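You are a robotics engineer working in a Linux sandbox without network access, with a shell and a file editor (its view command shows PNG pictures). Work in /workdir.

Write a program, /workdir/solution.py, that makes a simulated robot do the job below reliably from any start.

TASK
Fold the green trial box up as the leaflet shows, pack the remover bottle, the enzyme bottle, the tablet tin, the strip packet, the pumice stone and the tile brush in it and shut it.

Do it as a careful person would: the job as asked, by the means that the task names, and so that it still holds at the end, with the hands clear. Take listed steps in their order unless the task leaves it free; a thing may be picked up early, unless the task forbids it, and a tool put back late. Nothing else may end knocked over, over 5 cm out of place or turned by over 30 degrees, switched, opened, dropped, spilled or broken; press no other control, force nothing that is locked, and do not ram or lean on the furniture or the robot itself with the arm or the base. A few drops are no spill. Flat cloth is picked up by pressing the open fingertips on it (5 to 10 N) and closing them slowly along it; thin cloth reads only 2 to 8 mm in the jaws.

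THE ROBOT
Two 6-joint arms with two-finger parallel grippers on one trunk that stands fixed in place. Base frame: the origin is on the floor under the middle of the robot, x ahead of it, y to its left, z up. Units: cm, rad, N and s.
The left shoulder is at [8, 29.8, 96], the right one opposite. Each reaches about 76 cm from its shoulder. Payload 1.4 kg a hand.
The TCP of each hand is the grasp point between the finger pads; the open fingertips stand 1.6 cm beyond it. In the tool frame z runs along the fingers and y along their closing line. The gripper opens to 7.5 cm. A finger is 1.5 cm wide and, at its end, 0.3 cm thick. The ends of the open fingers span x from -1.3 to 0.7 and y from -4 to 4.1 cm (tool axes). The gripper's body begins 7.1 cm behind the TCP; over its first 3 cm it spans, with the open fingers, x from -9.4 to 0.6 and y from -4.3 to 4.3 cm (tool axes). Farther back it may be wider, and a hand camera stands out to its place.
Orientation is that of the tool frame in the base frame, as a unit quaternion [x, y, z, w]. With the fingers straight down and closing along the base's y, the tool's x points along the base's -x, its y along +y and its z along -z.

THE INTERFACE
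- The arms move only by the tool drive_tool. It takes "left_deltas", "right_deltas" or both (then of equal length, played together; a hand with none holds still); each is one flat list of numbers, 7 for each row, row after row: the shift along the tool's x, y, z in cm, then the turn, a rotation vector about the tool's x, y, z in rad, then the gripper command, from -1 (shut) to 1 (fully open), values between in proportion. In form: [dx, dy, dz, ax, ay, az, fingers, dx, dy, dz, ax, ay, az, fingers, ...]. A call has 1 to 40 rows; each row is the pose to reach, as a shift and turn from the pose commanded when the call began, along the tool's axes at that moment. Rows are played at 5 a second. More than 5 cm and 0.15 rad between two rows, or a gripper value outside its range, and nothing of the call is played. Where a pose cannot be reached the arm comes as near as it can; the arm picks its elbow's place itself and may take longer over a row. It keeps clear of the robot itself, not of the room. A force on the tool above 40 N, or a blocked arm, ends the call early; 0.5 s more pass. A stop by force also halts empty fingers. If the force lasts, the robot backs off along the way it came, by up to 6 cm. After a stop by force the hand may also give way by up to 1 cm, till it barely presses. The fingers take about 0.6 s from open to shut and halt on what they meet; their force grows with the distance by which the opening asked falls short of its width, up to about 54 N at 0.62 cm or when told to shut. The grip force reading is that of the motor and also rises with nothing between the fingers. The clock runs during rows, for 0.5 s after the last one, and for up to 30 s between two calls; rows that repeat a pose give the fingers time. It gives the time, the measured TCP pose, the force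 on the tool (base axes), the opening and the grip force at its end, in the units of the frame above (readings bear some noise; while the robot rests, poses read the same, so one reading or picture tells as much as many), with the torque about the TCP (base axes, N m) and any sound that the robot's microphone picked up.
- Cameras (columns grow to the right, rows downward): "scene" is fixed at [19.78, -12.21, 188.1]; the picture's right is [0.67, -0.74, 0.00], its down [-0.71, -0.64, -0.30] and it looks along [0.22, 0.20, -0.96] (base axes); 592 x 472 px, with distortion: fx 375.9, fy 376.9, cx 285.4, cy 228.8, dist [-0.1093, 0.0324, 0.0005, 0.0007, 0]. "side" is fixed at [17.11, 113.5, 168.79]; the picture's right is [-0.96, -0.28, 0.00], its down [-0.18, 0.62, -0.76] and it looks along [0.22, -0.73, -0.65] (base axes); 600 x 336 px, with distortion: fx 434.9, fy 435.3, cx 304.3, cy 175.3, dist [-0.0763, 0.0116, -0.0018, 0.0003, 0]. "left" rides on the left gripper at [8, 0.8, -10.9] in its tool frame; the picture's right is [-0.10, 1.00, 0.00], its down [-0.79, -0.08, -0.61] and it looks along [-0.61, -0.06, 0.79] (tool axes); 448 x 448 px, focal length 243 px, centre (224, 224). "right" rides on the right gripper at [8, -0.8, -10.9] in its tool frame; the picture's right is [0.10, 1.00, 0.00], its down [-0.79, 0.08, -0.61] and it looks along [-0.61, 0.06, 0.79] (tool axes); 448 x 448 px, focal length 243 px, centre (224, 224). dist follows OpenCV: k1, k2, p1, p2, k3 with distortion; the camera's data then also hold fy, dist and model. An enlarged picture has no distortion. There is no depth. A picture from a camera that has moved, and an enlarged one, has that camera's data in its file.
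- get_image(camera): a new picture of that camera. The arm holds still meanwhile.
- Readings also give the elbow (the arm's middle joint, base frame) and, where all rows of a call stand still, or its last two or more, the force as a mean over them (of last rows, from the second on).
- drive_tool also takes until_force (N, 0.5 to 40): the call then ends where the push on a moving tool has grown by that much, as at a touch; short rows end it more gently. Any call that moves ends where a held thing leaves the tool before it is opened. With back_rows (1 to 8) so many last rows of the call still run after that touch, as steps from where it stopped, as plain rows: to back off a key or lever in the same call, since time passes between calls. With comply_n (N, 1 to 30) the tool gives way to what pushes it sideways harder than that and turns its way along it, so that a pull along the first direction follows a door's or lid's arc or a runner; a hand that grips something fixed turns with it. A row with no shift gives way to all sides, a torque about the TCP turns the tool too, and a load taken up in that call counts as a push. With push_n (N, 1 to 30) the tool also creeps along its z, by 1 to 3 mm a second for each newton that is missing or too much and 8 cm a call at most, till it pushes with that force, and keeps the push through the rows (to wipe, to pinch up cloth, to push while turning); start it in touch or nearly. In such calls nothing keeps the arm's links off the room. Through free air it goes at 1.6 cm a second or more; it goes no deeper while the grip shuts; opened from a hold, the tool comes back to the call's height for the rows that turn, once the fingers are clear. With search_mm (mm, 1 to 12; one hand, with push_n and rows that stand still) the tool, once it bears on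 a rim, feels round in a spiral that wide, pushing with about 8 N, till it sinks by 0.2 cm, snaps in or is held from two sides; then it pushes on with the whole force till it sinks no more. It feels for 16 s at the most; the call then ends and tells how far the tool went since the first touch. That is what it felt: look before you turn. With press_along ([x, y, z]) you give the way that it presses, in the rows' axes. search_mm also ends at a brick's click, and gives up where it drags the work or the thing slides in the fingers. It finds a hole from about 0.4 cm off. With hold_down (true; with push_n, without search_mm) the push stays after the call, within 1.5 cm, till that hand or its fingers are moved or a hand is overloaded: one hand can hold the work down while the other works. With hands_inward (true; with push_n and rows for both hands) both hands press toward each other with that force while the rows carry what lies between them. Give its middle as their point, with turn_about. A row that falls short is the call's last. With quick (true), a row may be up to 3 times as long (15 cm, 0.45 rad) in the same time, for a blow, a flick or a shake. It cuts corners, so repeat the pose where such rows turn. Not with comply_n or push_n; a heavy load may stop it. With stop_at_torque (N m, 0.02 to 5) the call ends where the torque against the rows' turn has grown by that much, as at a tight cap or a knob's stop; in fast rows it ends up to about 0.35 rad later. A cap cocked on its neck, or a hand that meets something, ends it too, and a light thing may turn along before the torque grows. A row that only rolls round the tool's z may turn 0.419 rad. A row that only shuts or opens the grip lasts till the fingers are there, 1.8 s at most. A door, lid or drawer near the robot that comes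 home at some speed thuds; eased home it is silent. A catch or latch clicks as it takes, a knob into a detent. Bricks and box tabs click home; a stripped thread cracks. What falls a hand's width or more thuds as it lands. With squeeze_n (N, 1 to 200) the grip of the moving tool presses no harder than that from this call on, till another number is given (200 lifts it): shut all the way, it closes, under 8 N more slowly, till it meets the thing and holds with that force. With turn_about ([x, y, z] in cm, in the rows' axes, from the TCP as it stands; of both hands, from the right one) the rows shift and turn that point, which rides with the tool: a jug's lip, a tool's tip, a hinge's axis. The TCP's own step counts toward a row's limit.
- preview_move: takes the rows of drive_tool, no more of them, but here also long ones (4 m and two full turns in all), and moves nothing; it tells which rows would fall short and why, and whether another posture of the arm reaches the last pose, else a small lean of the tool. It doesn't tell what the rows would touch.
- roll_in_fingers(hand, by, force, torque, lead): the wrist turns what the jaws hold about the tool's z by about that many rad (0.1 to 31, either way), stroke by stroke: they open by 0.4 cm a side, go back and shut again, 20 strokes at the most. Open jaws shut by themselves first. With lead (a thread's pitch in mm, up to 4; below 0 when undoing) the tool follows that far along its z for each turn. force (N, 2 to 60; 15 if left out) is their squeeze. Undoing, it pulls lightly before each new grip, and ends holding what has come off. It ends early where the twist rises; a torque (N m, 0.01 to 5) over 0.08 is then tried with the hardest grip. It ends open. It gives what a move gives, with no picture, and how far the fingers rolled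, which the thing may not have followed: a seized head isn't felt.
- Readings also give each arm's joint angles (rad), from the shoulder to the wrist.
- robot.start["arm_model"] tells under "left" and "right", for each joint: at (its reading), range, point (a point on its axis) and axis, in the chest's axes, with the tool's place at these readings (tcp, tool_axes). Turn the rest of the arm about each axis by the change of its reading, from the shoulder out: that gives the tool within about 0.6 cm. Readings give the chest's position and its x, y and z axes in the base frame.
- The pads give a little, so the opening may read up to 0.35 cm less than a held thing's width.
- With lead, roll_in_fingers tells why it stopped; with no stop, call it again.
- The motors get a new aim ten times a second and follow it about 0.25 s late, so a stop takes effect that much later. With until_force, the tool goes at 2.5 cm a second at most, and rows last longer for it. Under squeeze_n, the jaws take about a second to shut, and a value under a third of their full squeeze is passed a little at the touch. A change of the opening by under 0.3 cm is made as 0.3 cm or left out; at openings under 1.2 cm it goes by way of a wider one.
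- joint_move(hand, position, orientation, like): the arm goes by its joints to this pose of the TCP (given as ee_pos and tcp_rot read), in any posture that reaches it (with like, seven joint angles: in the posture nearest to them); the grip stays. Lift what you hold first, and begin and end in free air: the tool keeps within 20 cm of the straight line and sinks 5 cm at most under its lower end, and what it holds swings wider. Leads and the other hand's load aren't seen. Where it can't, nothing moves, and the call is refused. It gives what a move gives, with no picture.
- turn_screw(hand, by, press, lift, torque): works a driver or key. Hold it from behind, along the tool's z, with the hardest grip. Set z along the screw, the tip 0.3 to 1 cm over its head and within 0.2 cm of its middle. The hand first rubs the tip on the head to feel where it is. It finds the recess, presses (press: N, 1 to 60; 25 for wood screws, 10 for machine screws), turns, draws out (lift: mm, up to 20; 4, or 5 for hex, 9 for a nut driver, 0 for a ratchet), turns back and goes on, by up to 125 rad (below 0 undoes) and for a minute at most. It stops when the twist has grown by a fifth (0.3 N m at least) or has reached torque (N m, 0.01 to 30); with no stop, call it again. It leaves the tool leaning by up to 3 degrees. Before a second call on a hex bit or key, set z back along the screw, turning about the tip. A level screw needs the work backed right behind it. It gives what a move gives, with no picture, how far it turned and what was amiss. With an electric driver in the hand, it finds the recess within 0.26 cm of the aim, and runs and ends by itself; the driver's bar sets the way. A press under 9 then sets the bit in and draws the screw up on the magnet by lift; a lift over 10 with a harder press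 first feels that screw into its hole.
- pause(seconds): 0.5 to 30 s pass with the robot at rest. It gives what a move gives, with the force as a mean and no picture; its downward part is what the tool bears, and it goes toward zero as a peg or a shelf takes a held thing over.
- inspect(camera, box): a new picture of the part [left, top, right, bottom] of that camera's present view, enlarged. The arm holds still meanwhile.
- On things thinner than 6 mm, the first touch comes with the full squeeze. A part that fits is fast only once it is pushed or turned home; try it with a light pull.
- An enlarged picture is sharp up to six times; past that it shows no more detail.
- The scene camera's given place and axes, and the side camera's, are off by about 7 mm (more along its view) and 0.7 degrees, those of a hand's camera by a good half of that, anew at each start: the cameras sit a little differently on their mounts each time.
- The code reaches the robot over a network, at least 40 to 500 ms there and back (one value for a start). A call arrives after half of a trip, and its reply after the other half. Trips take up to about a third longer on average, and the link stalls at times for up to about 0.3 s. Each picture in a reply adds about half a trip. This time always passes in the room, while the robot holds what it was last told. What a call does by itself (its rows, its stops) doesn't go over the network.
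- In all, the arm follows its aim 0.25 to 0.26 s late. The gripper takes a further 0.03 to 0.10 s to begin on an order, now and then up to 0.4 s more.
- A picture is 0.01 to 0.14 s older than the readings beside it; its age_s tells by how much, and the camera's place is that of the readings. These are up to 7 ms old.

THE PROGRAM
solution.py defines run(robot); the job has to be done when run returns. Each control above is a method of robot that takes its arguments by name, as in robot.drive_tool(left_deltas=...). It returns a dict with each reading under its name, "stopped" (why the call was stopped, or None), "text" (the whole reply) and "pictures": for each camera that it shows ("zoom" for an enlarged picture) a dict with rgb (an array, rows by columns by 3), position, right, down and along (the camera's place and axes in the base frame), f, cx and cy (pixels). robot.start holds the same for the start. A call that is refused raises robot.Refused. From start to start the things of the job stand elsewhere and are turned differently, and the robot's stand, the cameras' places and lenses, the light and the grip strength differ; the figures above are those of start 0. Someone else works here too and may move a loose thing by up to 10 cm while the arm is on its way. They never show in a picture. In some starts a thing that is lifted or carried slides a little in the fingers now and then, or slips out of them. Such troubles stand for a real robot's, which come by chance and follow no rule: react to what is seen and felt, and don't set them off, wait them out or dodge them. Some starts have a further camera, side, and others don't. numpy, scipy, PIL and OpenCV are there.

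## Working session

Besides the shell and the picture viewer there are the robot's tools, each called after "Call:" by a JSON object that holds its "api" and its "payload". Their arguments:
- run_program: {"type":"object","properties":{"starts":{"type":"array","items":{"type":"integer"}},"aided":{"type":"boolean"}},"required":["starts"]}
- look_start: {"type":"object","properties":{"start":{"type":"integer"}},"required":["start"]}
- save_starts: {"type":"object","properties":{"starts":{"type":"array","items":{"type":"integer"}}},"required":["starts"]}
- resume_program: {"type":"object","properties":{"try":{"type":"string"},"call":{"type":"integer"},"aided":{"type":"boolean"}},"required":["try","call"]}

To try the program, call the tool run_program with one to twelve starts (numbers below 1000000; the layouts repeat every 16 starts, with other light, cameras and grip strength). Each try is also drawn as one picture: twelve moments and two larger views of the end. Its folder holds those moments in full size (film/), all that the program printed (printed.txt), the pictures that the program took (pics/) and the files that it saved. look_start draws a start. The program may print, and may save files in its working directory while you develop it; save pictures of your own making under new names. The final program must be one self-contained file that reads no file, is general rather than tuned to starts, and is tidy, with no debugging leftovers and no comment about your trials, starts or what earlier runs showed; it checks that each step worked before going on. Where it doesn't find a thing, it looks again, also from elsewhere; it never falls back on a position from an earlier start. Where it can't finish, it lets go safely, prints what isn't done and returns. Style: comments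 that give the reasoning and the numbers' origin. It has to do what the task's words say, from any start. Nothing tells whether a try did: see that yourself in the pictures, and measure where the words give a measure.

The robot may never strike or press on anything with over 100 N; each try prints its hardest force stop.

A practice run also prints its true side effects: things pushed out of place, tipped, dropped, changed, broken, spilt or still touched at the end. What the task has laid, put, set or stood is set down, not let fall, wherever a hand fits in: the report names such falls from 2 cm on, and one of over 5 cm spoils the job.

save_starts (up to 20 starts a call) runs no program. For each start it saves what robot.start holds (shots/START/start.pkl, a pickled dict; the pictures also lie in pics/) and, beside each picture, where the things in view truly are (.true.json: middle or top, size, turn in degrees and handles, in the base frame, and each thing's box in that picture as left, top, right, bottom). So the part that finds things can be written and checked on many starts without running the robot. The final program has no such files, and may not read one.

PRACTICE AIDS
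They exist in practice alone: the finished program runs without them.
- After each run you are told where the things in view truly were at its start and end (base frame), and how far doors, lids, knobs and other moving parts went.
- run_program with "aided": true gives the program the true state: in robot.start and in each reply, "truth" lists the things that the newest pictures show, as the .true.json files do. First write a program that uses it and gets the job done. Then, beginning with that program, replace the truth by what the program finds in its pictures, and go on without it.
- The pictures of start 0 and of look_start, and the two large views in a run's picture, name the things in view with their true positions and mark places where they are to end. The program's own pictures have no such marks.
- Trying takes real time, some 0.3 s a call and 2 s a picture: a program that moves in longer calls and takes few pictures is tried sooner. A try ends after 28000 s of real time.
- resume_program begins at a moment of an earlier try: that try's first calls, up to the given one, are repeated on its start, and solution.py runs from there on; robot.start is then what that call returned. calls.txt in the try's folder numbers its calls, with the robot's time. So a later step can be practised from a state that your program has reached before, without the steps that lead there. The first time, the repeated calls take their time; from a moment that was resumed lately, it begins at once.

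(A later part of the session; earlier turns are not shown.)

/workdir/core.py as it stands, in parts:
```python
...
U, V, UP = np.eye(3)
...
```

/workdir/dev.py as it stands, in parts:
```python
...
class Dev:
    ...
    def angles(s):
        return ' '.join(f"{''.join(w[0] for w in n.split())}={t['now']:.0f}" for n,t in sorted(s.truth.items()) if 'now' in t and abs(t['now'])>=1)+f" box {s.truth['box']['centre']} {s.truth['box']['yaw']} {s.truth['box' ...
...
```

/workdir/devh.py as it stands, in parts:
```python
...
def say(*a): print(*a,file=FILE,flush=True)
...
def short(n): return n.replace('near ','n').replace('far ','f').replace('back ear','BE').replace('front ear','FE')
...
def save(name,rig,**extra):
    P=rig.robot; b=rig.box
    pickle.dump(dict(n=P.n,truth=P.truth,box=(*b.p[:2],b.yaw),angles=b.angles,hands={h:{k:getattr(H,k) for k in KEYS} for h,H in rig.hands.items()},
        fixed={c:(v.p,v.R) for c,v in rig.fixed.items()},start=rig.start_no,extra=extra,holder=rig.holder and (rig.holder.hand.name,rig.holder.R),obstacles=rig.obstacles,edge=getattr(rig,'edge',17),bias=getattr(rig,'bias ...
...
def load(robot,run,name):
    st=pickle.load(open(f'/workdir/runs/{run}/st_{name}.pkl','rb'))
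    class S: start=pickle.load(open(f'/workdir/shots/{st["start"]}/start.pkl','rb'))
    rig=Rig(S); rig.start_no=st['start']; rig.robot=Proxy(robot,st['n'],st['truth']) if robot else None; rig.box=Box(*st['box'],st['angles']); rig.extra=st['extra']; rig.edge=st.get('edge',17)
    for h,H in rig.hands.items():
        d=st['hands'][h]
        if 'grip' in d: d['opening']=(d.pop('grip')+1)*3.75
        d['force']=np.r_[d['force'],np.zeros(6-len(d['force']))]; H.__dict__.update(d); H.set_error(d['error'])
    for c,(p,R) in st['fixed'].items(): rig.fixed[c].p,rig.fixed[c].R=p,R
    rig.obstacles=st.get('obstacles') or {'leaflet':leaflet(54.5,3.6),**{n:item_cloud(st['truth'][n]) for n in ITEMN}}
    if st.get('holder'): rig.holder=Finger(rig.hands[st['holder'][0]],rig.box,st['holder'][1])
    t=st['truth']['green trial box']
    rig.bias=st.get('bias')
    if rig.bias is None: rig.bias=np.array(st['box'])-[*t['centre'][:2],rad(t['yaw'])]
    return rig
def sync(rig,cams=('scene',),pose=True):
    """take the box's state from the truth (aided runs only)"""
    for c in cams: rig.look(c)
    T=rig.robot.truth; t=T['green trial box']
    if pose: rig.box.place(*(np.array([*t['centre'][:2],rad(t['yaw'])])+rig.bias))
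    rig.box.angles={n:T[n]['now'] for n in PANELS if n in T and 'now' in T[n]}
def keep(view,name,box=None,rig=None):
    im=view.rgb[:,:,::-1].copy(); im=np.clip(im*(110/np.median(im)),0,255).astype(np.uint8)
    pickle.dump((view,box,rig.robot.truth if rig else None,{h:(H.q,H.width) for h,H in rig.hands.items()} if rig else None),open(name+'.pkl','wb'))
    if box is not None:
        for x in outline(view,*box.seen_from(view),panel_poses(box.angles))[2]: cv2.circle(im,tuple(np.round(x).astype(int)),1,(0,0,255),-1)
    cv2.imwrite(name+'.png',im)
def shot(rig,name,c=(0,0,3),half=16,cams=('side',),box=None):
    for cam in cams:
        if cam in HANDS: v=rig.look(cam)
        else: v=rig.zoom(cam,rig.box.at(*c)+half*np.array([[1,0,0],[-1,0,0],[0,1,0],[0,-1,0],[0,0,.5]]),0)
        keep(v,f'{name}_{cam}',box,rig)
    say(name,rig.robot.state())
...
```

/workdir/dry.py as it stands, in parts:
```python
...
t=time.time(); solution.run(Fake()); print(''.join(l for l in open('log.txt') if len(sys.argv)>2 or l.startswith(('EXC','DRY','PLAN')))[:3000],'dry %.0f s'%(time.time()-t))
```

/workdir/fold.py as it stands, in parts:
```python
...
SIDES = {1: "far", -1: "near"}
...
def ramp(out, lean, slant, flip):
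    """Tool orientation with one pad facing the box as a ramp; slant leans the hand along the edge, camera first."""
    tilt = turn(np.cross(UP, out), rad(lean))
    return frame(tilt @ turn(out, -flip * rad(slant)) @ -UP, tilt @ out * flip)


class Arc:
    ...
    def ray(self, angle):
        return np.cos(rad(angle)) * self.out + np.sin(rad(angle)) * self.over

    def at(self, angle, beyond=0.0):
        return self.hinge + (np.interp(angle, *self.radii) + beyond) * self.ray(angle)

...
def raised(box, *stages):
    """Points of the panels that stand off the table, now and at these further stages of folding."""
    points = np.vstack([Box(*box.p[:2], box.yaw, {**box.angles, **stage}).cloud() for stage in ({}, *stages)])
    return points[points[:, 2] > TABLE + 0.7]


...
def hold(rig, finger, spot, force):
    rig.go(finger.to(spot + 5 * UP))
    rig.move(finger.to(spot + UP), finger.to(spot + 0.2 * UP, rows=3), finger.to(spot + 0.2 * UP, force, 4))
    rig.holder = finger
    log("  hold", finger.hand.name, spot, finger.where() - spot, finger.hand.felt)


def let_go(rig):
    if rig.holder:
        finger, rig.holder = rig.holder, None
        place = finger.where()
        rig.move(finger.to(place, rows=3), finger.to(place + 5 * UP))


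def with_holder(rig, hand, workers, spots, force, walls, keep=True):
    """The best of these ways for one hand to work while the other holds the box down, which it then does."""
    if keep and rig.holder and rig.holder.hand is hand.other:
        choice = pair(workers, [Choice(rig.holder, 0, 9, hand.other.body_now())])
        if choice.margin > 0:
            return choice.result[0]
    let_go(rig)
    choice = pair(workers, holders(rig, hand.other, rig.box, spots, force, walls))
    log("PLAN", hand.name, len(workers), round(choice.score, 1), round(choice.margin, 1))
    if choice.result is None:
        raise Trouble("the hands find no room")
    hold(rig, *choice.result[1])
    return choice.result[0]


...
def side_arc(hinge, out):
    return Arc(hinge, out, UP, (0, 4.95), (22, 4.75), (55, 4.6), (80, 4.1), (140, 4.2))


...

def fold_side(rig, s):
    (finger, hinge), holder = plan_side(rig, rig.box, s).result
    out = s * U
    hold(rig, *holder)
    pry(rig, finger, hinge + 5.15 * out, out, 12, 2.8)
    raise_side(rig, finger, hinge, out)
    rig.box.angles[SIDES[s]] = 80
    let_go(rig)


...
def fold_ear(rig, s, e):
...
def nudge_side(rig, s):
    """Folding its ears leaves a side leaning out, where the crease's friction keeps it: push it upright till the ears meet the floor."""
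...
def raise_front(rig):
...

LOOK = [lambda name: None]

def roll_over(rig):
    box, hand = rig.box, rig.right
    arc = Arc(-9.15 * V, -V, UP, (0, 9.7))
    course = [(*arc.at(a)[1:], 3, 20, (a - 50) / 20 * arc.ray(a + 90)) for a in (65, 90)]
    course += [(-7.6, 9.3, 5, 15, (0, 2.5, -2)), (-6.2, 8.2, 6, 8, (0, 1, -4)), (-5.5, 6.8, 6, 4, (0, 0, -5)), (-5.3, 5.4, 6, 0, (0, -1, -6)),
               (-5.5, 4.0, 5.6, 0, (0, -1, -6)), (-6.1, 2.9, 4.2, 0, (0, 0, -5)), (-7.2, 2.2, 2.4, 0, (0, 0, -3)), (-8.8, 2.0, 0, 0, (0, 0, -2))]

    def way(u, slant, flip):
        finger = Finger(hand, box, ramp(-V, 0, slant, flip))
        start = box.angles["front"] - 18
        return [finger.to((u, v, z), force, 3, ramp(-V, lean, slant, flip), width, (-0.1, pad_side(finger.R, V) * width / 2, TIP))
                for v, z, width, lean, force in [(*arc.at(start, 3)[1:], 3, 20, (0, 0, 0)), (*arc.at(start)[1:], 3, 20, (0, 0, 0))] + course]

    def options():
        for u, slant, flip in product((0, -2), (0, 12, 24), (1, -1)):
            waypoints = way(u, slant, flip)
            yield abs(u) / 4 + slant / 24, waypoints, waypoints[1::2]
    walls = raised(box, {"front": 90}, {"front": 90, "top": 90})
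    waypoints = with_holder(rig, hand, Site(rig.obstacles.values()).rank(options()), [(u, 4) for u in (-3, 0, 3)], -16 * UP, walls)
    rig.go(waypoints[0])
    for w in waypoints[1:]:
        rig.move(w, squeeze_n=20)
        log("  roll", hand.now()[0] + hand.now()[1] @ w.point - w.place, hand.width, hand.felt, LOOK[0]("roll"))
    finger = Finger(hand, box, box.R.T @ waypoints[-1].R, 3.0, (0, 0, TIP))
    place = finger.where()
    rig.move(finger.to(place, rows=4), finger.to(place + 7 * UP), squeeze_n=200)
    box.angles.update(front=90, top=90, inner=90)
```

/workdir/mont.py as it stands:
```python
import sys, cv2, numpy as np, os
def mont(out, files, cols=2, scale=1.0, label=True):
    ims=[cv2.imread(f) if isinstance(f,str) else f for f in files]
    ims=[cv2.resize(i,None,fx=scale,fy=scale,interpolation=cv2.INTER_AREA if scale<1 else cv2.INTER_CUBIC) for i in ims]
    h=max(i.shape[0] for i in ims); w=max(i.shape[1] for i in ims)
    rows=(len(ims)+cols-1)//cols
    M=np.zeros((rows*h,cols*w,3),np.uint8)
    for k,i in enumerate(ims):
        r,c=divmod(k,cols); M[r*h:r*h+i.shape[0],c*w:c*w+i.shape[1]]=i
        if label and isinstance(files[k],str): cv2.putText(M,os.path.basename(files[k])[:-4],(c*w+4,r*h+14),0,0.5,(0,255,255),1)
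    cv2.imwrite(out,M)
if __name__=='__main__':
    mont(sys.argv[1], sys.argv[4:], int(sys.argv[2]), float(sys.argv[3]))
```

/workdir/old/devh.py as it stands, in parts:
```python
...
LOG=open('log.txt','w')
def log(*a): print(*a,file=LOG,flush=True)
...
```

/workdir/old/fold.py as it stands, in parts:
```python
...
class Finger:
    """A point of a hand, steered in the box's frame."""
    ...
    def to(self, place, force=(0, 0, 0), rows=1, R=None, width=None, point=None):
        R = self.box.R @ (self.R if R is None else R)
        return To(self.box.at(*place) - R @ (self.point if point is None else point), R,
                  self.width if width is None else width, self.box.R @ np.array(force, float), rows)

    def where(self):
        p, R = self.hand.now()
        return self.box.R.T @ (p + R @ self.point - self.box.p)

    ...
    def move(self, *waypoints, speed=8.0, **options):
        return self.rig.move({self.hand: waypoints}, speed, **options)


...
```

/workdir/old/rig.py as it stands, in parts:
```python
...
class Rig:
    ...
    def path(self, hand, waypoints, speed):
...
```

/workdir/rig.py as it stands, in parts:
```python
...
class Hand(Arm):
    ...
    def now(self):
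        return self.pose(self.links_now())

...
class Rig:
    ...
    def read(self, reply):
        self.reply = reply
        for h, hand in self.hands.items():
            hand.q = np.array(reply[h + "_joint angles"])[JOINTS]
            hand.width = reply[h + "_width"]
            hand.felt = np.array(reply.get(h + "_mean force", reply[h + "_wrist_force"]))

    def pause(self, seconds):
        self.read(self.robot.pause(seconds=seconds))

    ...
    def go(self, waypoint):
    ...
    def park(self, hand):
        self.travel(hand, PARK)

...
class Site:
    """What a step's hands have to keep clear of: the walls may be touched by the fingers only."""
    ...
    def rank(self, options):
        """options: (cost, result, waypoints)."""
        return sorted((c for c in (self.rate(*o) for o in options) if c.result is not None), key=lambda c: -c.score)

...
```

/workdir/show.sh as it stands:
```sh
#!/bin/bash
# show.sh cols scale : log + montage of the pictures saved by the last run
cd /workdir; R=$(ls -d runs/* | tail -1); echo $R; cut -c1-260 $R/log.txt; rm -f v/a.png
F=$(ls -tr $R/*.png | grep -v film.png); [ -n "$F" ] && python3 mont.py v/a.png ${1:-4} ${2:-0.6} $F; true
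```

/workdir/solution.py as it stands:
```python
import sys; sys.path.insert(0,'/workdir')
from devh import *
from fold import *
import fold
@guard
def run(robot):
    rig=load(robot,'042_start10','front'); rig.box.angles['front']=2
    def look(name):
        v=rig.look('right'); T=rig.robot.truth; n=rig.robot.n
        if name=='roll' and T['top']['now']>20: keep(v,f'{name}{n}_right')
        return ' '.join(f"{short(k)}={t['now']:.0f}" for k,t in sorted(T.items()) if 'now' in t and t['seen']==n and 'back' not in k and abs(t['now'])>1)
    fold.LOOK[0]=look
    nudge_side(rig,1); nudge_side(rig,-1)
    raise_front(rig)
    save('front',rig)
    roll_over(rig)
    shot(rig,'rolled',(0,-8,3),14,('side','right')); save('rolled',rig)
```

```bash
cd /workdir && ./show.sh 5 0.6
```

```text
runs/045_start10
began 09:40:38
PLAN right 45 -7.3 0.6
   travel left [ 0.61  0.41  2.18 -0.09  1.54  0.83] vias 0 short 0.0
  hold left [0. 4. 0.] [-0.8   0.63 -0.36] [-1.91  2.74 21.4 ]
   travel right [ 0.43  0.81  1.31  0.72  1.11 -1.28] vias 2 short 0.0
  nudged [-0.17 -0.   -0.43] far=92 fFE=90 front=2 near=80 top=3
   travel right [ 0.62  0.13  2.32  0.34  1.14 -1.06] vias 0 short 0.0
  nudged [ 0.33  0.18 -0.02] far=81 front=2 near=92 nFE=84 top=3
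end [  0.   -20.02   0.  ] [-1.  0. -0.] [ 0.    0.71 -0.71]
   travel right [0.19 0.68 1.63 0.8  1.26 0.02] vias 0 short 0.0
  down [-0.4  -0.78  0.  ] level -0.46
  pried front=5 inner=1 near=87 nFE=84 top=6
  under [-0.16  4.27  0.77] [ 1.86 -2.68 -1.09] fFE=90 front=15 inner=5 nFE=84 top=11
  up [0.04 0.36 0.1 ] front=91 inner=3 near=85 nFE=92 top=11
CHECKPOINT front 185
   travel right [ 0.08  0.7   1.55  0.91  1.23 -0.1 ] vias 2 short 0.0
  roll [-0.17  0.18 -0.04] 2.99 [ 0.12 -0.28  0.41] far=80 front=48 inner=1 near=85 top=6
  roll [-0.03  0.33 -0.06] 2.99 [-0.14 -0.29 -1.61] front=68 inner=2 near=85 nFE=86 top=7
  roll [-0.13  0.43  0.  ] 2.98 [-0.16 -1.41 -1.64] fFE=91 front=90 inner=3 nFE=90 top=9
  roll [-0.12  0.46  0.26] 4.98 [-1.94 -2.85  2.9 ] fFE=93 front=91 inner=11 nFE=96 top=19
  roll [-0.06  0.45  0.25] 5.97 [-1.57 -1.57  4.73] fFE=96 front=91 inner=14 nFE=101 top=36
  roll [-0.09  0.48  0.18] 5.98 [-1.55 -0.39  5.67] fFE=98 front=91 inner=24 nFE=100 top=46
  roll [-0.03  0.38 -0.12] 5.98 [-1.62  0.64  5.62] fFE=97 front=91 inner=48 nFE=94 top=46
  roll [-0.05  0.08 -0.38] 5.7 [0.34 1.   5.76] fFE=94 front=91 inner=76 nFE=94 top=43
  roll [-0.09  0.28 -0.03] 4.19 [-0.33  0.26  6.51] fFE=90 front=89 inner=90 nFE=90 top=43
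  roll [-0.13  0.3   0.41] 2.9 [-0.43  0.15  7.2 ] fFE=89 front=89 inner=104 nFE=89 top=41
  roll [-0.13  0.3   0.51] 2.16 [0.32 1.05 7.78] fFE=90 front=89 inner=112 nFE=90 top=43
rolled [211] far=80? fBE=90 fFE=90? front=52 inner=60 near=87 nBE=82 nFE=85 top=24 box [39.6, -1.0, 74.1] 9.0 t0
CHECKPOINT rolled 211
took 176 s calls,real,robot: {'drive_tool': [29.0, 154.0, 80.0], 't': 521.0, 'get_image': [17.0, 20.0, 0.0], 'inspect': [1.0, 1.0, 0.0]}
```

View /workdir/v/a.png

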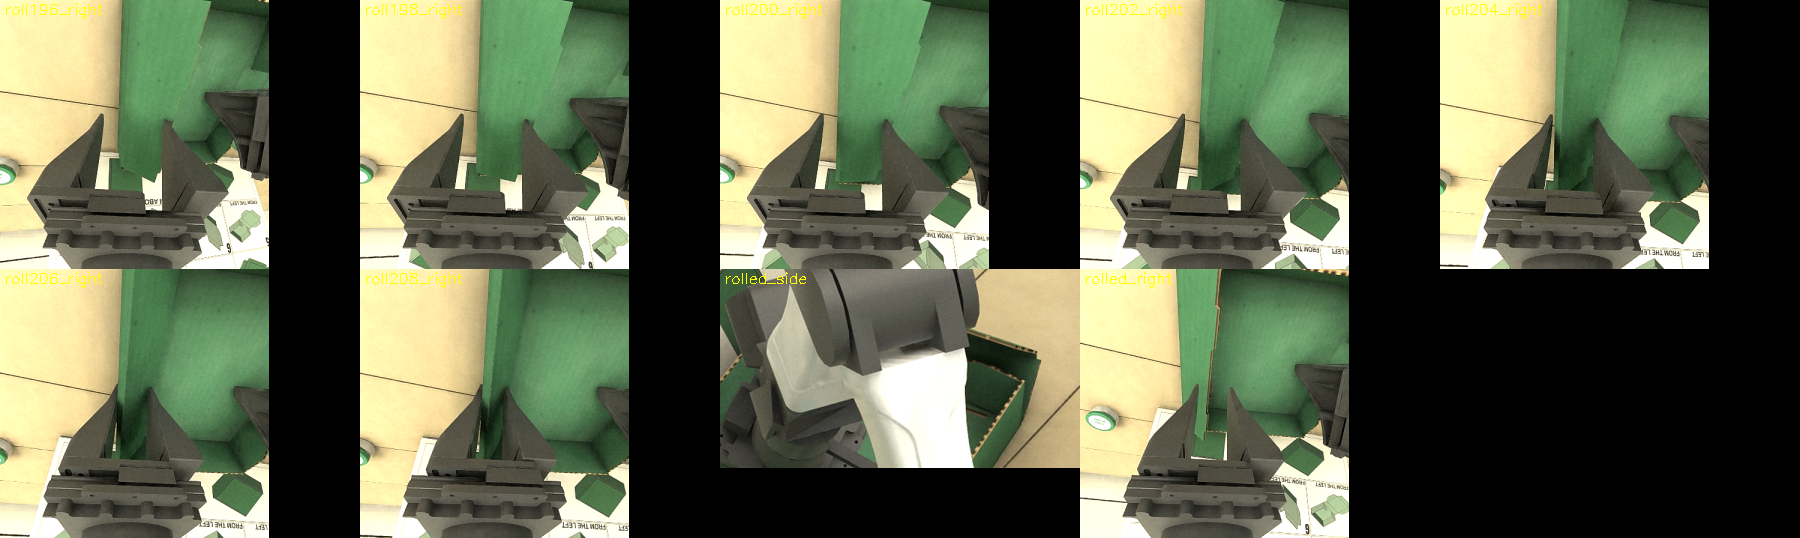

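```bash
cd /workdir
python3 - <<'E'
s=open('/workdir/fold.py').read()
a=s.index("    rig.go(waypoints[0])\n    for w in waypoints[1:]")
s=s[:a]+'''    rig.go(waypoints[0])
    rig.move(*waypoints[1:-2])
    for w in waypoints[-2:]:
        rig.move(w, rest=5)
        log("  roll", hand.now()[0] + hand.now()[1] @ w.point - w.place, hand.width, hand.felt, LOOK[0]("roll"))
    finger = Finger(hand, box, box.R.T @ waypoints[-1].R, 0.0, (0, 0, TIP))
    place = finger.where()
    for push in (10, 20):
        rig.move(finger.to(place, -push * UP, 4), rest=8)
        log("  press", finger.where() - place, hand.width, hand.felt, LOOK[0]("roll"))
    rig.move(finger.to(place, rows=3), finger.to(place, width=3, rows=4), finger.to(place + 7 * UP, width=3))
    box.angles.update(front=90, top=90, inner=90)
'''
open('/workdir/fold.py','w').write(s)
E
sed -i "s/if name=='roll' and T\['top'\]\['now'\]>20: keep/if name=='roll' and T['top']['now']>20 and 0: keep/" solution.py; python3 dry.py 10
```

```text
PLAN right 45 -7.3 0.6
 dry 1 s
```

Call:
{"api": "resume_program", "payload": {"try": "042_start10", "call": 164, "aided": true}}

```text
start 10: the program ran to its end; ended at 521 s after 34 calls; force stops 0; side effects: trial box is still touched; picture: runs/046_start10/film.png
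truly, at the start (base frame, cm): green trial box middle [35.3, -3.2, 74.1], turned -3.0 degrees; remover bottle middle [20.6, -25.1, 75.1], turned 98.0 degrees; green trial box inside top [35.3, -3.0, 74.3], turned -3.0 degrees; enzyme bottle middle [29.5, -32.4, 75.1], turned 48.0 degrees; tablet tin middle [58.4, -28.1, 75.1], turned 80.0 degrees; strip packet middle [35.9, 50.6, 75.0], turned 174.0 degrees; pumice stone middle [30.2, 43.3, 75.1], turned 57.0 degrees; tile brush middle [49.2, 33.8, 75.1], turned 117.0 degrees; green trial box front wall middle [34.6, -15.0, 74.1], turned to -0.0 degrees (shut 90.0, open 0.0); green trial box wall top middle [34.4, -18.0, 74.1], turned to -0.0 degrees (shut 90.0, open 0.0); green trial box left front ear middle [21.8, -14.1, 74.1], turned to -0.0 degrees (shut 90.0, open 0.0); green trial box inner wall middle [34.3, -20.9, 74.1], turned to -0.0 degrees (shut 90.0, open 0.0); green trial box left side middle [22.5, -2.4, 74.1], turned to 0.0 degrees (shut 90.0, open 0.0); green trial box right front ear middle [47.4, -15.6, 74.1], turned to -0.0 degrees (shut 90.0, open 0.0); green trial box right side middle [48.1, -3.9, 74.1], turned to 0.0 degrees (shut 90.0, open 0.0); green trial box back wall middle [36.0, 8.6, 74.1], turned to -0.0 degrees (shut 90.0, open 0.0)
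truly, at the end (base frame, cm): green trial box middle [39.6, -1.0, 74.1], turned 9.0 degrees; remover bottle middle [20.6, -25.1, 75.1], turned 98.0 degrees; green trial box inside top [39.6, -0.8, 74.3], turned 9.0 degrees; enzyme bottle middle [29.5, -32.4, 75.1], turned 48.0 degrees; tablet tin middle [58.4, -28.1, 75.1], turned 80.0 degrees; strip packet middle [35.9, 50.6, 75.0], turned 174.0 degrees; pumice stone middle [30.2, 43.3, 75.1], turned 57.0 degrees; tile brush middle [49.2, 33.8, 75.1], turned 117.0 degrees; green trial box inner wall middle [41.1, -11.1, 80.1], turned to 71.5 degrees (shut 90.0, open 0.0); green trial box back wall middle [37.9, 10.7, 74.2], turned to 0.2 degrees (shut 90.0, open 0.0); green trial box left back ear middle [30.9, 7.0, 77.0], turned to 82.1 degrees (shut 90.0, open 0.0); green trial box wall top middle [41.5, -13.4, 78.7], turned to 31.4 degrees (shut 90.0, open 0.0); green trial box right back ear middle [45.9, 8.9, 77.2], turned to 89.6 degrees (shut 90.0, open 0.0); green trial box front wall middle [41.2, -11.7, 76.2], turned to 51.8 degrees (shut 90.0, open 0.0); green trial box left side middle [29.4, -2.5, 76.8], turned to 86.8 degrees (shut 90.0, open 0.0); green trial box left front ear middle [33.7, -11.1, 77.0], turned to 84.8 degrees (shut 90.0, open 0.0)
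truly, parts that move: green trial box front wall turns from 90 (shut) to 0 (open) degrees: -0 at the start, -0 to 90.6 on the way, 51.8 at the end; green trial box wall top turns from 90 (shut) to 0 (open) degrees: -0 at the start, -0 to 57.4 on the way, 31.4 at the end; green trial box left front ear turns from 90 (shut) to 0 (open) degrees: -0 at the start, -0 to 92.5 on the way, 84.8 at the end; green trial box inner wall turns from 90 (shut) to 0 (open) degrees: -0 at the start, -1.6 to 124.2 on the way, 71.5 at the end; green trial box left side turns from 90 (shut) to 0 (open) degrees: 0 at the start, 0 to 91.8 on the way, 86.8 at the end; green trial box right front ear turns from 90 (shut) to 0 (open) degrees: -0 at the start, -0 to 92.3 on the way, 90 at the end; green trial box right side turns from 90 (shut) to 0 (open) degrees: 0 at the start, 0 to 91.9 on the way, 80.5 at the end; green trial box back wall turns from 90 (shut) to 0 (open) degrees: -0 at the start, -0 to 0.2 on the way, 0.2 at the end
```

```bash
cd /workdir && ./show.sh 5 0.6 | tail -12
```

```text
  pried front=5 inner=1 near=87 nFE=84 top=6
  under [-0.11  4.22  0.75] [ 1.83 -2.65 -1.46] fFE=90 front=15 inner=5 nFE=84 top=11
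  up [-0.03  0.41  0.15] front=91 inner=4 near=85 nFE=92 top=11
CHECKPOINT front 185
   travel right [ 0.08  0.7   1.55  0.91  1.23 -0.1 ] vias 2 short 0.0
  roll [0.   0.12 0.97] 2.51 [-0.06 -0.62 10.52] fFE=90 front=90 inner=109 nFE=90 top=34
  roll [-0.07 -0.15  1.06] 0.83 [ 0.99 -0.17 10.89] fFE=90 front=91 inner=124 nFE=90 top=54
  press [ 0.11 -0.08  0.  ] 0.82 [2.97 2.37 7.79] fFE=90 front=91 inner=123 nFE=90 top=56
  press [ 0.01 -0.02 -0.16] 0.8 [ 2.28  1.55 16.42] fFE=90 front=90 inner=122 nFE=90 top=57
rolled [198] far=80? fBE=90 fFE=90? front=52 inner=72 near=87 nBE=82 nFE=85 top=31 box [39.6, -1.0, 74.1] 9.0 t0
CHECKPOINT rolled 198
took 201 s calls,real,robot: {'drive_tool': [23.0, 186.0, 79.0], 't': 520.0, 'get_image': [10.0, 12.0, 0.0], 'inspect': [1.0, 1.0, 0.0]}
```

```bash
cd /workdir && python3 - <<'E'
s=open('/workdir/fold.py').read()
a=s.index("    for push in (10, 20):"); b=s.index("    rig.move(finger.to(place, rows=3), finger.to(place, width=3")
s=s[:a]+s[b:]
s=s.replace('''def fold_side(''','''def overbend(rig, finger, arc, push, seconds):
    """The ears' corners stop a side at 135 degrees; pressed on beyond that, it springs back to upright."""
    rig.move(finger.to(arc.at(148), push * arc.ray(238), 5), rest=2)
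    rig.pause(seconds)
    log("  overbent", push, arc.angle(finger.where()), LOOK[0]("side"))
    rig.move(*(finger.to(arc.at(a), rows=2) for a in range(130, 69, -15)), finger.to(arc.at(70, 2) + 2 * UP))


def bend_side_again(rig, s, pushes):
    box, out, hand = rig.box, s * U, rig.right

    def options():
        for v, slant, flip, lean in product((-7, -3.5, 0), (0, 15, 30), (1, -1), (15, 5, -5)):
            finger, arc = Finger(hand, box, ramp(out, lean, slant, flip), 7.5), side_arc(10.15 * out + v * V, out)
            yield slant / 30 + (15 - lean) / 20, (finger, arc), [finger.to(arc.at(70, 2) + 2 * UP), finger.to(arc.at(100)), finger.to(arc.at(148), 14 * arc.ray(238))]
    finger, arc = with_holder(rig, hand, Site(rig.obstacles.values(), [raised(box)]).rank(options()), [(-s * 3, 5), (0, 5)], 4 * out - 18 * UP, raised(box, {SIDES[s]: 145}))
    rig.go(finger.to(arc.at(70, 2) + 2 * UP))
    for push in pushes:
        rig.move(finger.to(arc.at(62)), *(finger.to(arc.at(a), (a - 70) / 15 * arc.ray(a + 90), 2) for a in range(80, 141, 15)), rest=0)
        overbend(rig, finger, arc, push, 4)
        log("  rest", LOOK[0]("side"))
        if LOOK[1](SIDES[s]) > 87.5:
            break


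def fold_side(''').replace("LOOK = [lambda name: None]","LOOK = [lambda name: None, lambda name: 90]")
open('/workdir/fold.py','w').write(s)
E
cat >> devh.py <<'E'
def hooks(rig,pics=(),skip='zz'):
    import fold
    def look(name,cam=None):
        cam=cam or (rig.holder.hand.other.name if rig.holder else 'scene')
        v=rig.look(cam); T=rig.robot.truth; n=rig.robot.n
        if name in pics: keep(v,f'{name}{n}_{cam}')
        return ' '.join(f"{short(k)}={t['now']:.0f}" for k,t in sorted(T.items()) if 'now' in t and t['seen']==n and skip not in k and abs(t['now'])>1)
    def angle(name):
        T=rig.robot.truth
        for cam in ('scene','left','right'):
            if name in T and T[name]['seen']==rig.robot.n: break
            rig.look(cam)
        return T[name]['now']
    fold.LOOK[:]=look,angle
E
cat > solution.py <<'E'
import sys; sys.path.insert(0,'/workdir')
from devh import *
from fold import *
import fold
@guard
def run(robot):
    rig=load(robot,'038_start10','sides'); hooks(rig); rig.box.angles.update(far=80,near=86)
    core.LOG[0]=lambda *a: say(*a) if not a[0].startswith('   ') else None
    bend_side_again(rig,1,(8,12,16,20)); rig.box.angles['far']=fold.LOOK[1]('far')
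    save('sides',rig)
    for s,e in ((1,1),(-1,1),(1,-1),(-1,-1)):
        fold_ear(rig,s,e); say(fold.LOOK[0]('ear'))
    save('ears',rig)
    nudge_side(rig,1); nudge_side(rig,-1)
    raise_front(rig)
    save('front',rig)
    roll_over(rig)
    shot(rig,'rolled',(0,-8,3),14,('side','right')); save('rolled',rig)
E
python3 dry.py 10; python3 -c "
import pickle; s=pickle.load(open('runs/038_start10/st_sides.pkl','rb')); print(s['n'],s['angles'],s['holder'] and s['holder'][0],s['box'])"
```

```text
PLAN right 11 -2.3 2.0
PLAN left 24 -2.3 2.0
PLAN right 25 -7.3 -0.0
 dry 2 sTraceback (most recent call last):
  File "<string>", line 2, in <module>
    import pickle; s=pickle.load(open('runs/038_start10/st_sides.pkl','rb')); print(s['n'],s['angles'],s['holder'] and s['holder'][0],s['box'])
                                                                                                       ~^^^^^^^^^^
KeyError: 'holder'
```

Call:
{"api": "resume_program", "payload": {"try": "038_start10", "call": 106, "aided": true}}

```text
start 10: the program ran to its end; ended at 470 s after 66 calls; force stops 0; side effects: trial box back is still touched; trial box lid is still touched; picture: runs/047_start10/film.png
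truly, at the start (base frame, cm): green trial box middle [35.3, -3.2, 74.1], turned -3.0 degrees; remover bottle middle [20.6, -25.1, 75.1], turned 98.0 degrees; green trial box inside top [35.3, -3.0, 74.3], turned -3.0 degrees; enzyme bottle middle [29.5, -32.4, 75.1], turned 48.0 degrees; tablet tin middle [58.4, -28.1, 75.1], turned 80.0 degrees; strip packet middle [35.9, 50.6, 75.0], turned 174.0 degrees; pumice stone middle [30.2, 43.3, 75.1], turned 57.0 degrees; tile brush middle [49.2, 33.8, 75.1], turned 117.0 degrees; green trial box front wall middle [34.6, -15.0, 74.1], turned to -0.0 degrees (shut 90.0, open 0.0); green trial box wall top middle [34.4, -18.0, 74.1], turned to -0.0 degrees (shut 90.0, open 0.0); green trial box left front ear middle [21.8, -14.1, 74.1], turned to -0.0 degrees (shut 90.0, open 0.0); green trial box inner wall middle [34.3, -20.9, 74.1], turned to -0.0 degrees (shut 90.0, open 0.0); green trial box left side middle [22.5, -2.4, 74.1], turned to 0.0 degrees (shut 90.0, open 0.0); green trial box right front ear middle [47.4, -15.6, 74.1], turned to -0.0 degrees (shut 90.0, open 0.0); green trial box right side middle [48.1, -3.9, 74.1], turned to 0.0 degrees (shut 90.0, open 0.0); green trial box back wall middle [36.0, 8.6, 74.1], turned to -0.0 degrees (shut 90.0, open 0.0)
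truly, at the end (base frame, cm): green trial box middle [40.0, -0.5, 74.2], turned 10.0 degrees; remover bottle middle [20.6, -25.1, 75.1], turned 98.0 degrees; green trial box inside top [40.0, -0.3, 74.3], turned 10.0 degrees; enzyme bottle middle [29.5, -32.4, 75.1], turned 48.0 degrees; tablet tin middle [58.4, -28.1, 75.1], turned 80.0 degrees; strip packet middle [35.9, 50.6, 75.0], turned 174.0 degrees; pumice stone middle [30.2, 43.3, 75.1], turned 57.0 degrees; tile brush middle [49.2, 33.8, 75.1], turned 117.0 degrees; green trial box back wall middle [37.8, 11.2, 74.1], turned to 0.1 degrees (shut 90.0, open 0.0); green trial box left back ear middle [28.6, 9.3, 76.8], turned to 16.6 degrees (shut 90.0, open 0.0); green trial box left front ear middle [34.4, -10.8, 77.0], turned to 83.5 degrees (shut 90.0, open 0.0); green trial box lid middle [35.8, 22.3, 74.2], turned to 0.4 degrees (shut 90.0, open 0.0); green trial box front wall middle [42.1, -12.1, 74.2], turned to -0.7 degrees (shut 90.0, open 0.0); green trial box right front ear middle [48.8, -8.1, 76.9], turned to 85.2 degrees (shut 90.0, open 0.0); green trial box wall top middle [42.7, -15.0, 74.3], turned to 30.3 degrees (shut 90.0, open 0.0); green trial box left lid wing middle [24.2, 20.5, 74.2], turned to 0.3 degrees (shut 90.0, open 0.0)
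truly, parts that move: green trial box front wall turns from 90 (shut) to 0 (open) degrees: -0 at the start, -0.7 to 1.2 on the way, -0.7 at the end; green trial box wall top turns from 90 (shut) to 0 (open) degrees: -0 at the start, -0 to 30.3 on the way, 30.3 at the end; green trial box left front ear turns from 90 (shut) to 0 (open) degrees: -0 at the start, -10.5 to 150.6 on the way, 83.5 at the end; green trial box inner wall turns from 90 (shut) to 0 (open) degrees: -0 at the start, -0 to 5.7 on the way, 5.7 at the end; green trial box left side turns from 90 (shut) to 0 (open) degrees: 0 at the start, 0 to 102.6 on the way, 86.7 at the end; green trial box right front ear turns from 90 (shut) to 0 (open) degrees: -0 at the start, -38.3 to 153.1 on the way, 85.2 at the end; green trial box right side turns from 90 (shut) to 0 (open) degrees: 0 at the start, 0 to 149.5 on the way, 88.9 at the end; green trial box back wall turns from 90 (shut) to 0 (open) degrees: -0 at the start, -5.7 to 0.1 on the way, 0.1 at the end
```

```bash
cd /workdir && ./show.sh 5 0.6; python3 mont.py v/a.png 4 0.6 runs/047_start10/film/0[4-9]* runs/047_start10/film/1*
```

```text
runs/047_start10
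began 09:50:56
PLAN right 11 -2.3 2.0
  hold left [0. 5. 0.] [-0.27  0.46 -0.17] [-4.3   0.97 22.62]
  overbent 8 145.68696356545792 far=143 fBE=-18 fFE=-18 near=86
  rest far=84 fBE=-5 fFE=-5 near=86 nBE=-10
  overbent 12 156.03653457112938 far=150 fBE=-38 fFE=-38 near=86
  rest far=89 fBE=-17 fFE=-12 near=86 nBE=-10
CHECKPOINT sides 122
PLAN left 24 -2.3 2.3
  hold right [ -4. -14.   0.] [-0.41 -0.05 -0.22] [ 0.65 -0.23 13.77]
ear far back ear [-0.34 -0.94  0.  ] [ 0.  0. -1.]
  at [ 0.75 -0.15  0.2 ] [-2.03  1.45  0.72]
fBE=83 fFE=-11 nFE=-10
ear near back ear [ 0.    0.87 -0.5 ] [ 0.   -0.5  -0.87]
  at [-1.45  5.13 -0.79] [-4.1  13.36 10.44]
fBE=83 nBE=17 nFE=-10
PLAN right 25 -6.5 0.2
  hold left [-4. 14.  0.] [-0.41  0.23  0.04] [ 0.18 -0.54 18.06]
ear far front ear [-0.33  0.91 -0.26] [ 0.09 -0.24 -0.97]
  at [0.56 0.26 0.26] [-2.21 -1.93  0.43]
fFE=85 nBE=17
ear near front ear [0. 1. 0.] [ 0.  0. -1.]
  at [-0.64 -0.08 -0.06] [ 1.95  0.02 -0.5 ]
nBE=17 nFE=84
CHECKPOINT ears 145
  nudged [-0.44 -0.2  -0.59] far=92 fBE=83 fFE=85 nBE=17
  nudged [ 0.22  0.05 -0.09] near=92 nBE=17 nFE=84
end [  0.   -20.02   0.  ] [-1.  0. -0.] [ 0.    0.71 -0.71]
  down [-0.29 -0.78  0.  ] level -0.47
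  pried nBE=17 nFE=84
  under [ 0.3  -0.07  0.18] [  2.57 -14.68   2.26] nBE=17 nFE=84
  up [-0.05  1.09  0.58] fBE=83 fFE=85 nBE=17 nFE=84
CHECKPOINT front 163
  roll [-0.47 -0.25 -1.01] 2.42 [0.07 0.25 0.69] fFE=85 inner=6 nBE=17 nFE=84 top=30
  roll [-0.22  0.01 -0.66] 0.0 [ 1.65  1.28 -0.54] fFE=85 inner=6 nBE=17 nFE=84 top=30
rolled [172] far=89? fBE=83? fFE=85 inner=6? near=87? nBE=17 nFE=84 top=30 box [40.0, -0.5, 74.2] 10.0 t0
CHECKPOINT rolled 172
took 403 s calls,real,robot: {'drive_tool': [47.0, 358.0, 184.0], 't': 470.0, 'pause': [2.0, 20.0, 9.0], 'get_image': [16.0, 20.0, 0.0], 'inspect': [1.0, 1.0, 0.0]}
```

View /workdir/v/a.png

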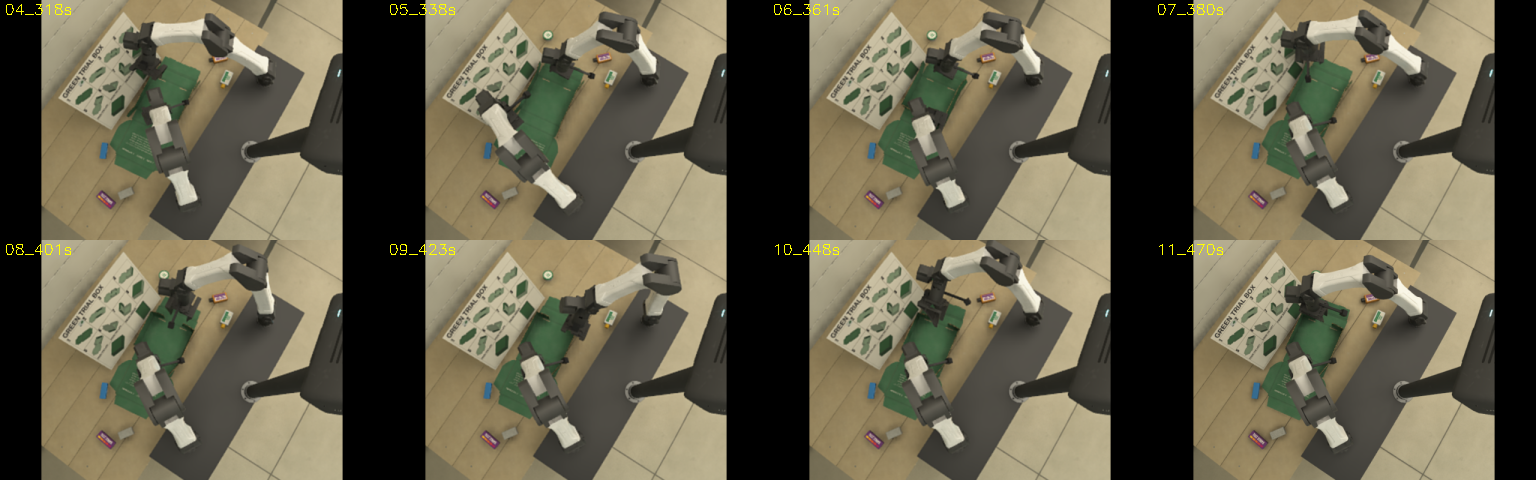

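```bash
cd /workdir && cut -c1-200 runs/042_start10/log.txt | head -24; grep -h "^ear\|  at" runs/039_start10/log.txt | cut -c1-200; cat runs/042_start10/solution.py | head -20
```

```text
began 09:05:02
ear near front ear [0. 1. 0.] [ 0.  0. -1.]
   travel right [0.43 0.23 2.21 0.68 1.57 1.83] vias 0 short 0.0
  at [-0.56 -0.04  0.02] [ 2.    0.24 -0.44]
[136] far=71? fBE=90? fFE=91? near=79? nFE=84 box [39.5, -0.9, 74.2] 9.0 t0
PLAN left 20 -2.6 1.5
   travel right [0.4  0.47 1.93 0.64 1.72 1.01] vias 0 short 0.0
  hold right [ -4. -14.   0.] [-0.53 -0.09 -0.21] [ 0.12  0.25 13.7 ]
ear near back ear [ 0.    0.87 -0.5 ] [ 0.   -0.5  -0.87]
   travel left [ 0.63  0.07  2.46  0.18  1.19 -0.74] vias 2 short 0.0
  at [-0.52  0.27 -0.12] [-0.72  1.48  0.79]
[144] far=71? fBE=90 fFE=91 near=80? nBE=82 nFE=84 box [39.6, -0.9, 74.2] 9.0 t0
PLAN right 18 -4.6 0.5
   travel left [0.61 0.51 1.92 0.28 1.55 0.83] vias 2 short 0.0
  hold left [0. 4. 0.] [-0.51  0.28 -0.15] [-0.49  4.31 20.57]
end front [-2.5  -9.15 -0.  ] [-1.  0. -0.] [ 0.    0.31 -0.95]
   travel right [0.19 0.6  1.78 0.74 1.26 0.03] vias 0 short 0.0
  down [-0.25 -0.61  0.  ] level -0.19
  pried [153] far=71? fBE=90 fFE=91? near=80 nBE=82 nFE=84 box [39.6, -0.9, 74.1] 9.0 t0
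    sweep 52 more 0.0 [ 0.05  0.26 -0.33] [-0.3 -0.6 -0.7] [-0.01 -0.02]
    sweep 70 more -2.0 [ 0.02  0.03 -0.08] [-0.8 -0.7 -0.5] [0.02 0.01]
    sweep 89 more -2.0 [-0.    0.   -0.06] [-1.3  0.1 -0.3] [0.01 0.01]
    sweep 100 more -2.0 [-0.22 -0.01 -0.05] [-1.8 -1.   0.2] [-0.01  0.01]
  up [160] far=71 fBE=90 fFE=91 front=2 inner=12? near=80 nBE=82 nFE=84 top=3? box [39.6, -1.0, 74.1] 9.0 t0
ear far back ear [-0.47 -0.87 -0.17] [ 0.34 -0.   -0.94]
  at [ 0.83 -0.28  0.37] [-1.98  1.57  0.35]
ear near back ear [-0.96 -0.26 -0.07] [ 0.1  -0.1  -0.99]
  at [-1.22  0.66 -0.11] [-1.63  1.82  1.39]
ear far front ear [-0.42  0.87 -0.26] [ 0.53 -0.   -0.85]
  at [0.79 0.29 0.46] [-1.9  -1.55  0.66]
ear near front ear [ 0.  1. -0.] [-0.34  0.   -0.94]
  at [-1.51 -0.37  0.35] [ 1.16 -0.38  0.34]
ears [131] far=71? fBE=90? fFE=91? near=110? box [39.5, -0.9, 74.2] 9.0 t0
import sys; sys.path.insert(0,'/workdir')
from devh import *
from fold import *
@guard
def run(robot):
    rig=load(robot,'039_start10','ears'); A=rig.box.angles
    A.update({'near':86,'near front ear':0,'near back ear':0})
    def look(name):
        rig.look('left' if name=='back' else 'right'); rig.look('scene'); return rig.robot.state()
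    LOOK[0]=look
    for s,e in ((-1,-1),(-1,1)):
        fold_ear(rig,s,e); say(look('back' if e>0 else ''))
    raise_end(rig,-1); say(look('')); save('front',rig)
    roll_over(rig); shot(rig,'rolled',cams=('side','scene','right')); save('rolled',rig)
    raise_end(rig,1); let_go(rig); rig.park(rig.right); rig.park(rig.left); sync(rig); shot(rig,'back',half=22,c=(0,8,8),cams=('side','scene'))
    save('back',rig)
```

```bash
cd /workdir
python3 - <<'E'
s=open('/workdir/fold.py').read()
s=s.replace('''    rig.holder = finger
''','''    rig.holder, finger.spot = finger, spot
''')
s=s.replace('''def with_holder(rig, hand, workers, spots, force, walls, keep=True):''','''def with_holder(rig, hand, workers, spots, force, walls):''')
s=s.replace('''    if keep and rig.holder and rig.holder.hand is hand.other:''','''    if rig.holder and rig.holder.hand is hand.other and cdist([rig.holder.spot[:2]], spots).min() < 3:''')
open('/workdir/fold.py','w').write(s)
s=open('/workdir/devh.py').read()
s=s.replace("rig.box,st['holder'][1])\n","rig.box,st['holder'][1]); rig.holder.spot=rig.holder.where()*[1,1,0]\n")
open('/workdir/devh.py','w').write(s)
E
cat > solution.py <<'E'
import sys; sys.path.insert(0,'/workdir')
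from devh import *
from fold import *
import fold
@guard
def run(robot):
    rig=load(robot,'047_start10','ears'); hooks(rig); rig.box.angles['near back ear']=17
    core.LOG[0]=lambda *a: say(*a) if not a[0].startswith('   ') else None
    fold_ear(rig,-1,1); say(fold.LOOK[0]('ear'), fold.LOOK[0]('ear','scene'))
    nudge_side(rig,1); nudge_side(rig,-1)
    raise_front(rig)
    save('front',rig)
    roll_over(rig)
    let_go(rig); rig.park(rig.right); rig.park(rig.left); sync(rig)
    shot(rig,'rolled',(0,0,3),16,('side','scene')); save('rolled',rig)
E
python3 dry.py 10
```

```text
PLAN left 20 -2.6 1.5
PLAN left 34 -3.7 1.1
PLAN right 18 -2.3 1.7
PLAN right 6 -4.2 0.7
 dry 3 s
```

Call:
{"api": "resume_program", "payload": {"try": "047_start10", "call": 145, "aided": true}}

```text
start 10: the program ran to its end; ended at 518 s after 39 calls; force stops 0; side effects: trial box is still touched; trial box front is still touched; trial box inner is still touched; picture: runs/048_start10/film.png
truly, at the start (base frame, cm): green trial box middle [35.3, -3.2, 74.1], turned -3.0 degrees; remover bottle middle [20.6, -25.1, 75.1], turned 98.0 degrees; green trial box inside top [35.3, -3.0, 74.3], turned -3.0 degrees; enzyme bottle middle [29.5, -32.4, 75.1], turned 48.0 degrees; tablet tin middle [58.4, -28.1, 75.1], turned 80.0 degrees; strip packet middle [35.9, 50.6, 75.0], turned 174.0 degrees; pumice stone middle [30.2, 43.3, 75.1], turned 57.0 degrees; tile brush middle [49.2, 33.8, 75.1], turned 117.0 degrees; green trial box front wall middle [34.6, -15.0, 74.1], turned to -0.0 degrees (shut 90.0, open 0.0); green trial box wall top middle [34.4, -18.0, 74.1], turned to -0.0 degrees (shut 90.0, open 0.0); green trial box left front ear middle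 [21.8, -14.1, 74.1], turned to -0.0 degrees (shut 90.0, open 0.0); green trial box inner wall middle [34.3, -20.9, 74.1], turned to -0.0 degrees (shut 90.0, open 0.0); green trial box left side middle [22.5, -2.4, 74.1], turned to 0.0 degrees (shut 90.0, open 0.0); green trial box right front ear middle [47.4, -15.6, 74.1], turned to -0.0 degrees (shut 90.0, open 0.0); green trial box right side middle [48.1, -3.9, 74.1], turned to 0.0 degrees (shut 90.0, open 0.0); green trial box back wall middle [36.0, 8.6, 74.1], turned to -0.0 degrees (shut 90.0, open 0.0)
truly, at the end (base frame, cm): green trial box middle [39.5, -1.0, 74.1], turned 8.0 degrees; remover bottle middle [20.6, -25.1, 75.1], turned 98.0 degrees; green trial box inside top [39.5, -0.8, 74.3], turned 8.0 degrees; enzyme bottle middle [29.5, -32.4, 75.1], turned 48.0 degrees; tablet tin middle [58.4, -28.1, 75.1], turned 80.0 degrees; strip packet middle [35.9, 50.6, 75.0], turned 174.0 degrees; pumice stone middle [30.2, 43.3, 75.1], turned 57.0 degrees; tile brush middle [49.2, 33.8, 75.1], turned 117.0 degrees; green trial box wall top middle [40.8, -9.9, 79.4], turned to 96.5 degrees (shut 90.0, open 0.0); green trial box inner wall middle [40.6, -8.2, 77.2], turned to 52.6 degrees (shut 90.0, open 0.0); green trial box front wall middle [40.9, -10.1, 76.8], turned to 88.7 degrees (shut 90.0, open 0.0); green trial box back wall middle [37.8, 10.7, 74.2], turned to 0.1 degrees (shut 90.0, open 0.0); green trial box left front ear middle [33.7, -10.8, 76.8], turned to 89.5 degrees (shut 90.0, open 0.0); green trial box right front ear middle [48.0, -8.7, 76.8], turned to 89.5 degrees (shut 90.0, open 0.0); green trial box left back ear middle [31.0, 7.1, 76.8], turned to 81.8 degrees (shut 90.0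, open 0.0); green trial box right back ear middle [45.4, 9.1, 76.8], turned to 83.1 degrees (shut 90.0, open 0.0)
truly, parts that move: green trial box front wall turns from 90 (shut) to 0 (open) degrees: -0 at the start, -0.1 to 90.5 on the way, 88.7 at the end; green trial box wall top turns from 90 (shut) to 0 (open) degrees: -0 at the start, -0 to 96.9 on the way, 96.5 at the end; green trial box left front ear turns from 90 (shut) to 0 (open) degrees: -0 at the start, -10.5 to 150.6 on the way, 89.5 at the end; green trial box inner wall turns from 90 (shut) to 0 (open) degrees: -0 at the start, -0 to 52.6 on the way, 52.6 at the end; green trial box left side turns from 90 (shut) to 0 (open) degrees: 0 at the start, 0 to 102.6 on the way, 85.1 at the end; green trial box right front ear turns from 90 (shut) to 0 (open) degrees: -0 at the start, -38.3 to 153.1 on the way, 89.5 at the end; green trial box right side turns from 90 (shut) to 0 (open) degrees: 0 at the start, 0 to 149.5 on the way, 87.6 at the end; green trial box back wall turns from 90 (shut) to 0 (open) degrees: -0 at the start, -5.7 to 0.1 on the way, 0.1 at the end
```

```bash
cd /workdir && ./show.sh 5 0.6; python3 mont.py v/a.png 2 1.2 runs/048_start10/film/1*
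```

```text
runs/048_start10
began 10:03:34
PLAN left 20 -2.6 1.5
  hold right [  0. -14.   0.] [-0.29 -0.13 -0.18] [ 1.08  0.5  14.9 ]
ear near back ear [ 0.    0.87 -0.5 ] [ 0.   -0.5  -0.87]
  at [-0.69  0.27 -0.16] [-1.02  1.74  0.87]
fBE=83 fFE=85 nBE=82 nFE=84 fBE=83 fFE=85 nBE=82 nFE=84
PLAN left 34 -3.7 1.1
  hold right [ 0. -4.  0.] [-0.69 -0.25 -0.45] [-0.08 -2.05 18.77]
  nudged [-0.19  0.81 -0.88] far=92 fBE=83 fFE=85 near=79 nFE=84
  nudged [ 0.33  0.24 -0.12] far=89 fFE=85 near=92 nBE=82 nFE=84
PLAN right 18 -2.3 1.7
  hold left [0. 4. 0.] [-0.47  0.09 -0.17] [-0.88  4.2  20.47]
end [  0.   -20.02   0.  ] [-1.  0. -0.] [ 0.    0.71 -0.71]
  down [-0.17 -0.75  0.  ] level -0.47
  pried far=89 fBE=83 front=1 nBE=82 nFE=84
  under [-0.07  3.91  0.68] [ 2.2  -3.34 -1.24] fBE=83 fFE=85 front=15 inner=7 nBE=82 nFE=84 top=8
  up [-0.06  0.21  0.14] far=88 fBE=83 front=90 inner=3 nBE=82 nFE=90 top=6
CHECKPOINT front 178
PLAN right 6 -4.2 0.7
  hold left [0. 4. 0.] [-0.74  0.79 -0.4 ] [-1.86  1.76 20.75]
STOP stopped in row 4 (right hand): the held thing left the tool; the commanded pose is now the measured one [] [(np.float64(2.0), np.float64(13.1))]
EXC ['run:13', 'roll_over:323', 'move:256', 'play:234'] Trouble('stopped in row 4 (right hand): the held thing left the tool; the commanded pose is now the measured one')
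took 182 s calls,real,robot: {'drive_tool': [32.0, 172.0, 114.0], 't': 518.0, 'get_image': [7.0, 7.0, 0.0]}
```

```bash
cd /workdir && tail -4 runs/048_start10/calls.txt; python3 mont.py v/a.png 1 1.0 runs/048_start10/film/11*; python3 - <<'E'
from PIL import Image
im=Image.open('/workdir/runs/048_start10/film.png'); print(im.size)
E
```

```text
181 506.0 s drive_tool
182 509.4 s drive_tool
183 516.1 s drive_tool
184 517.7 s drive_tool
(1280, 1000)
```

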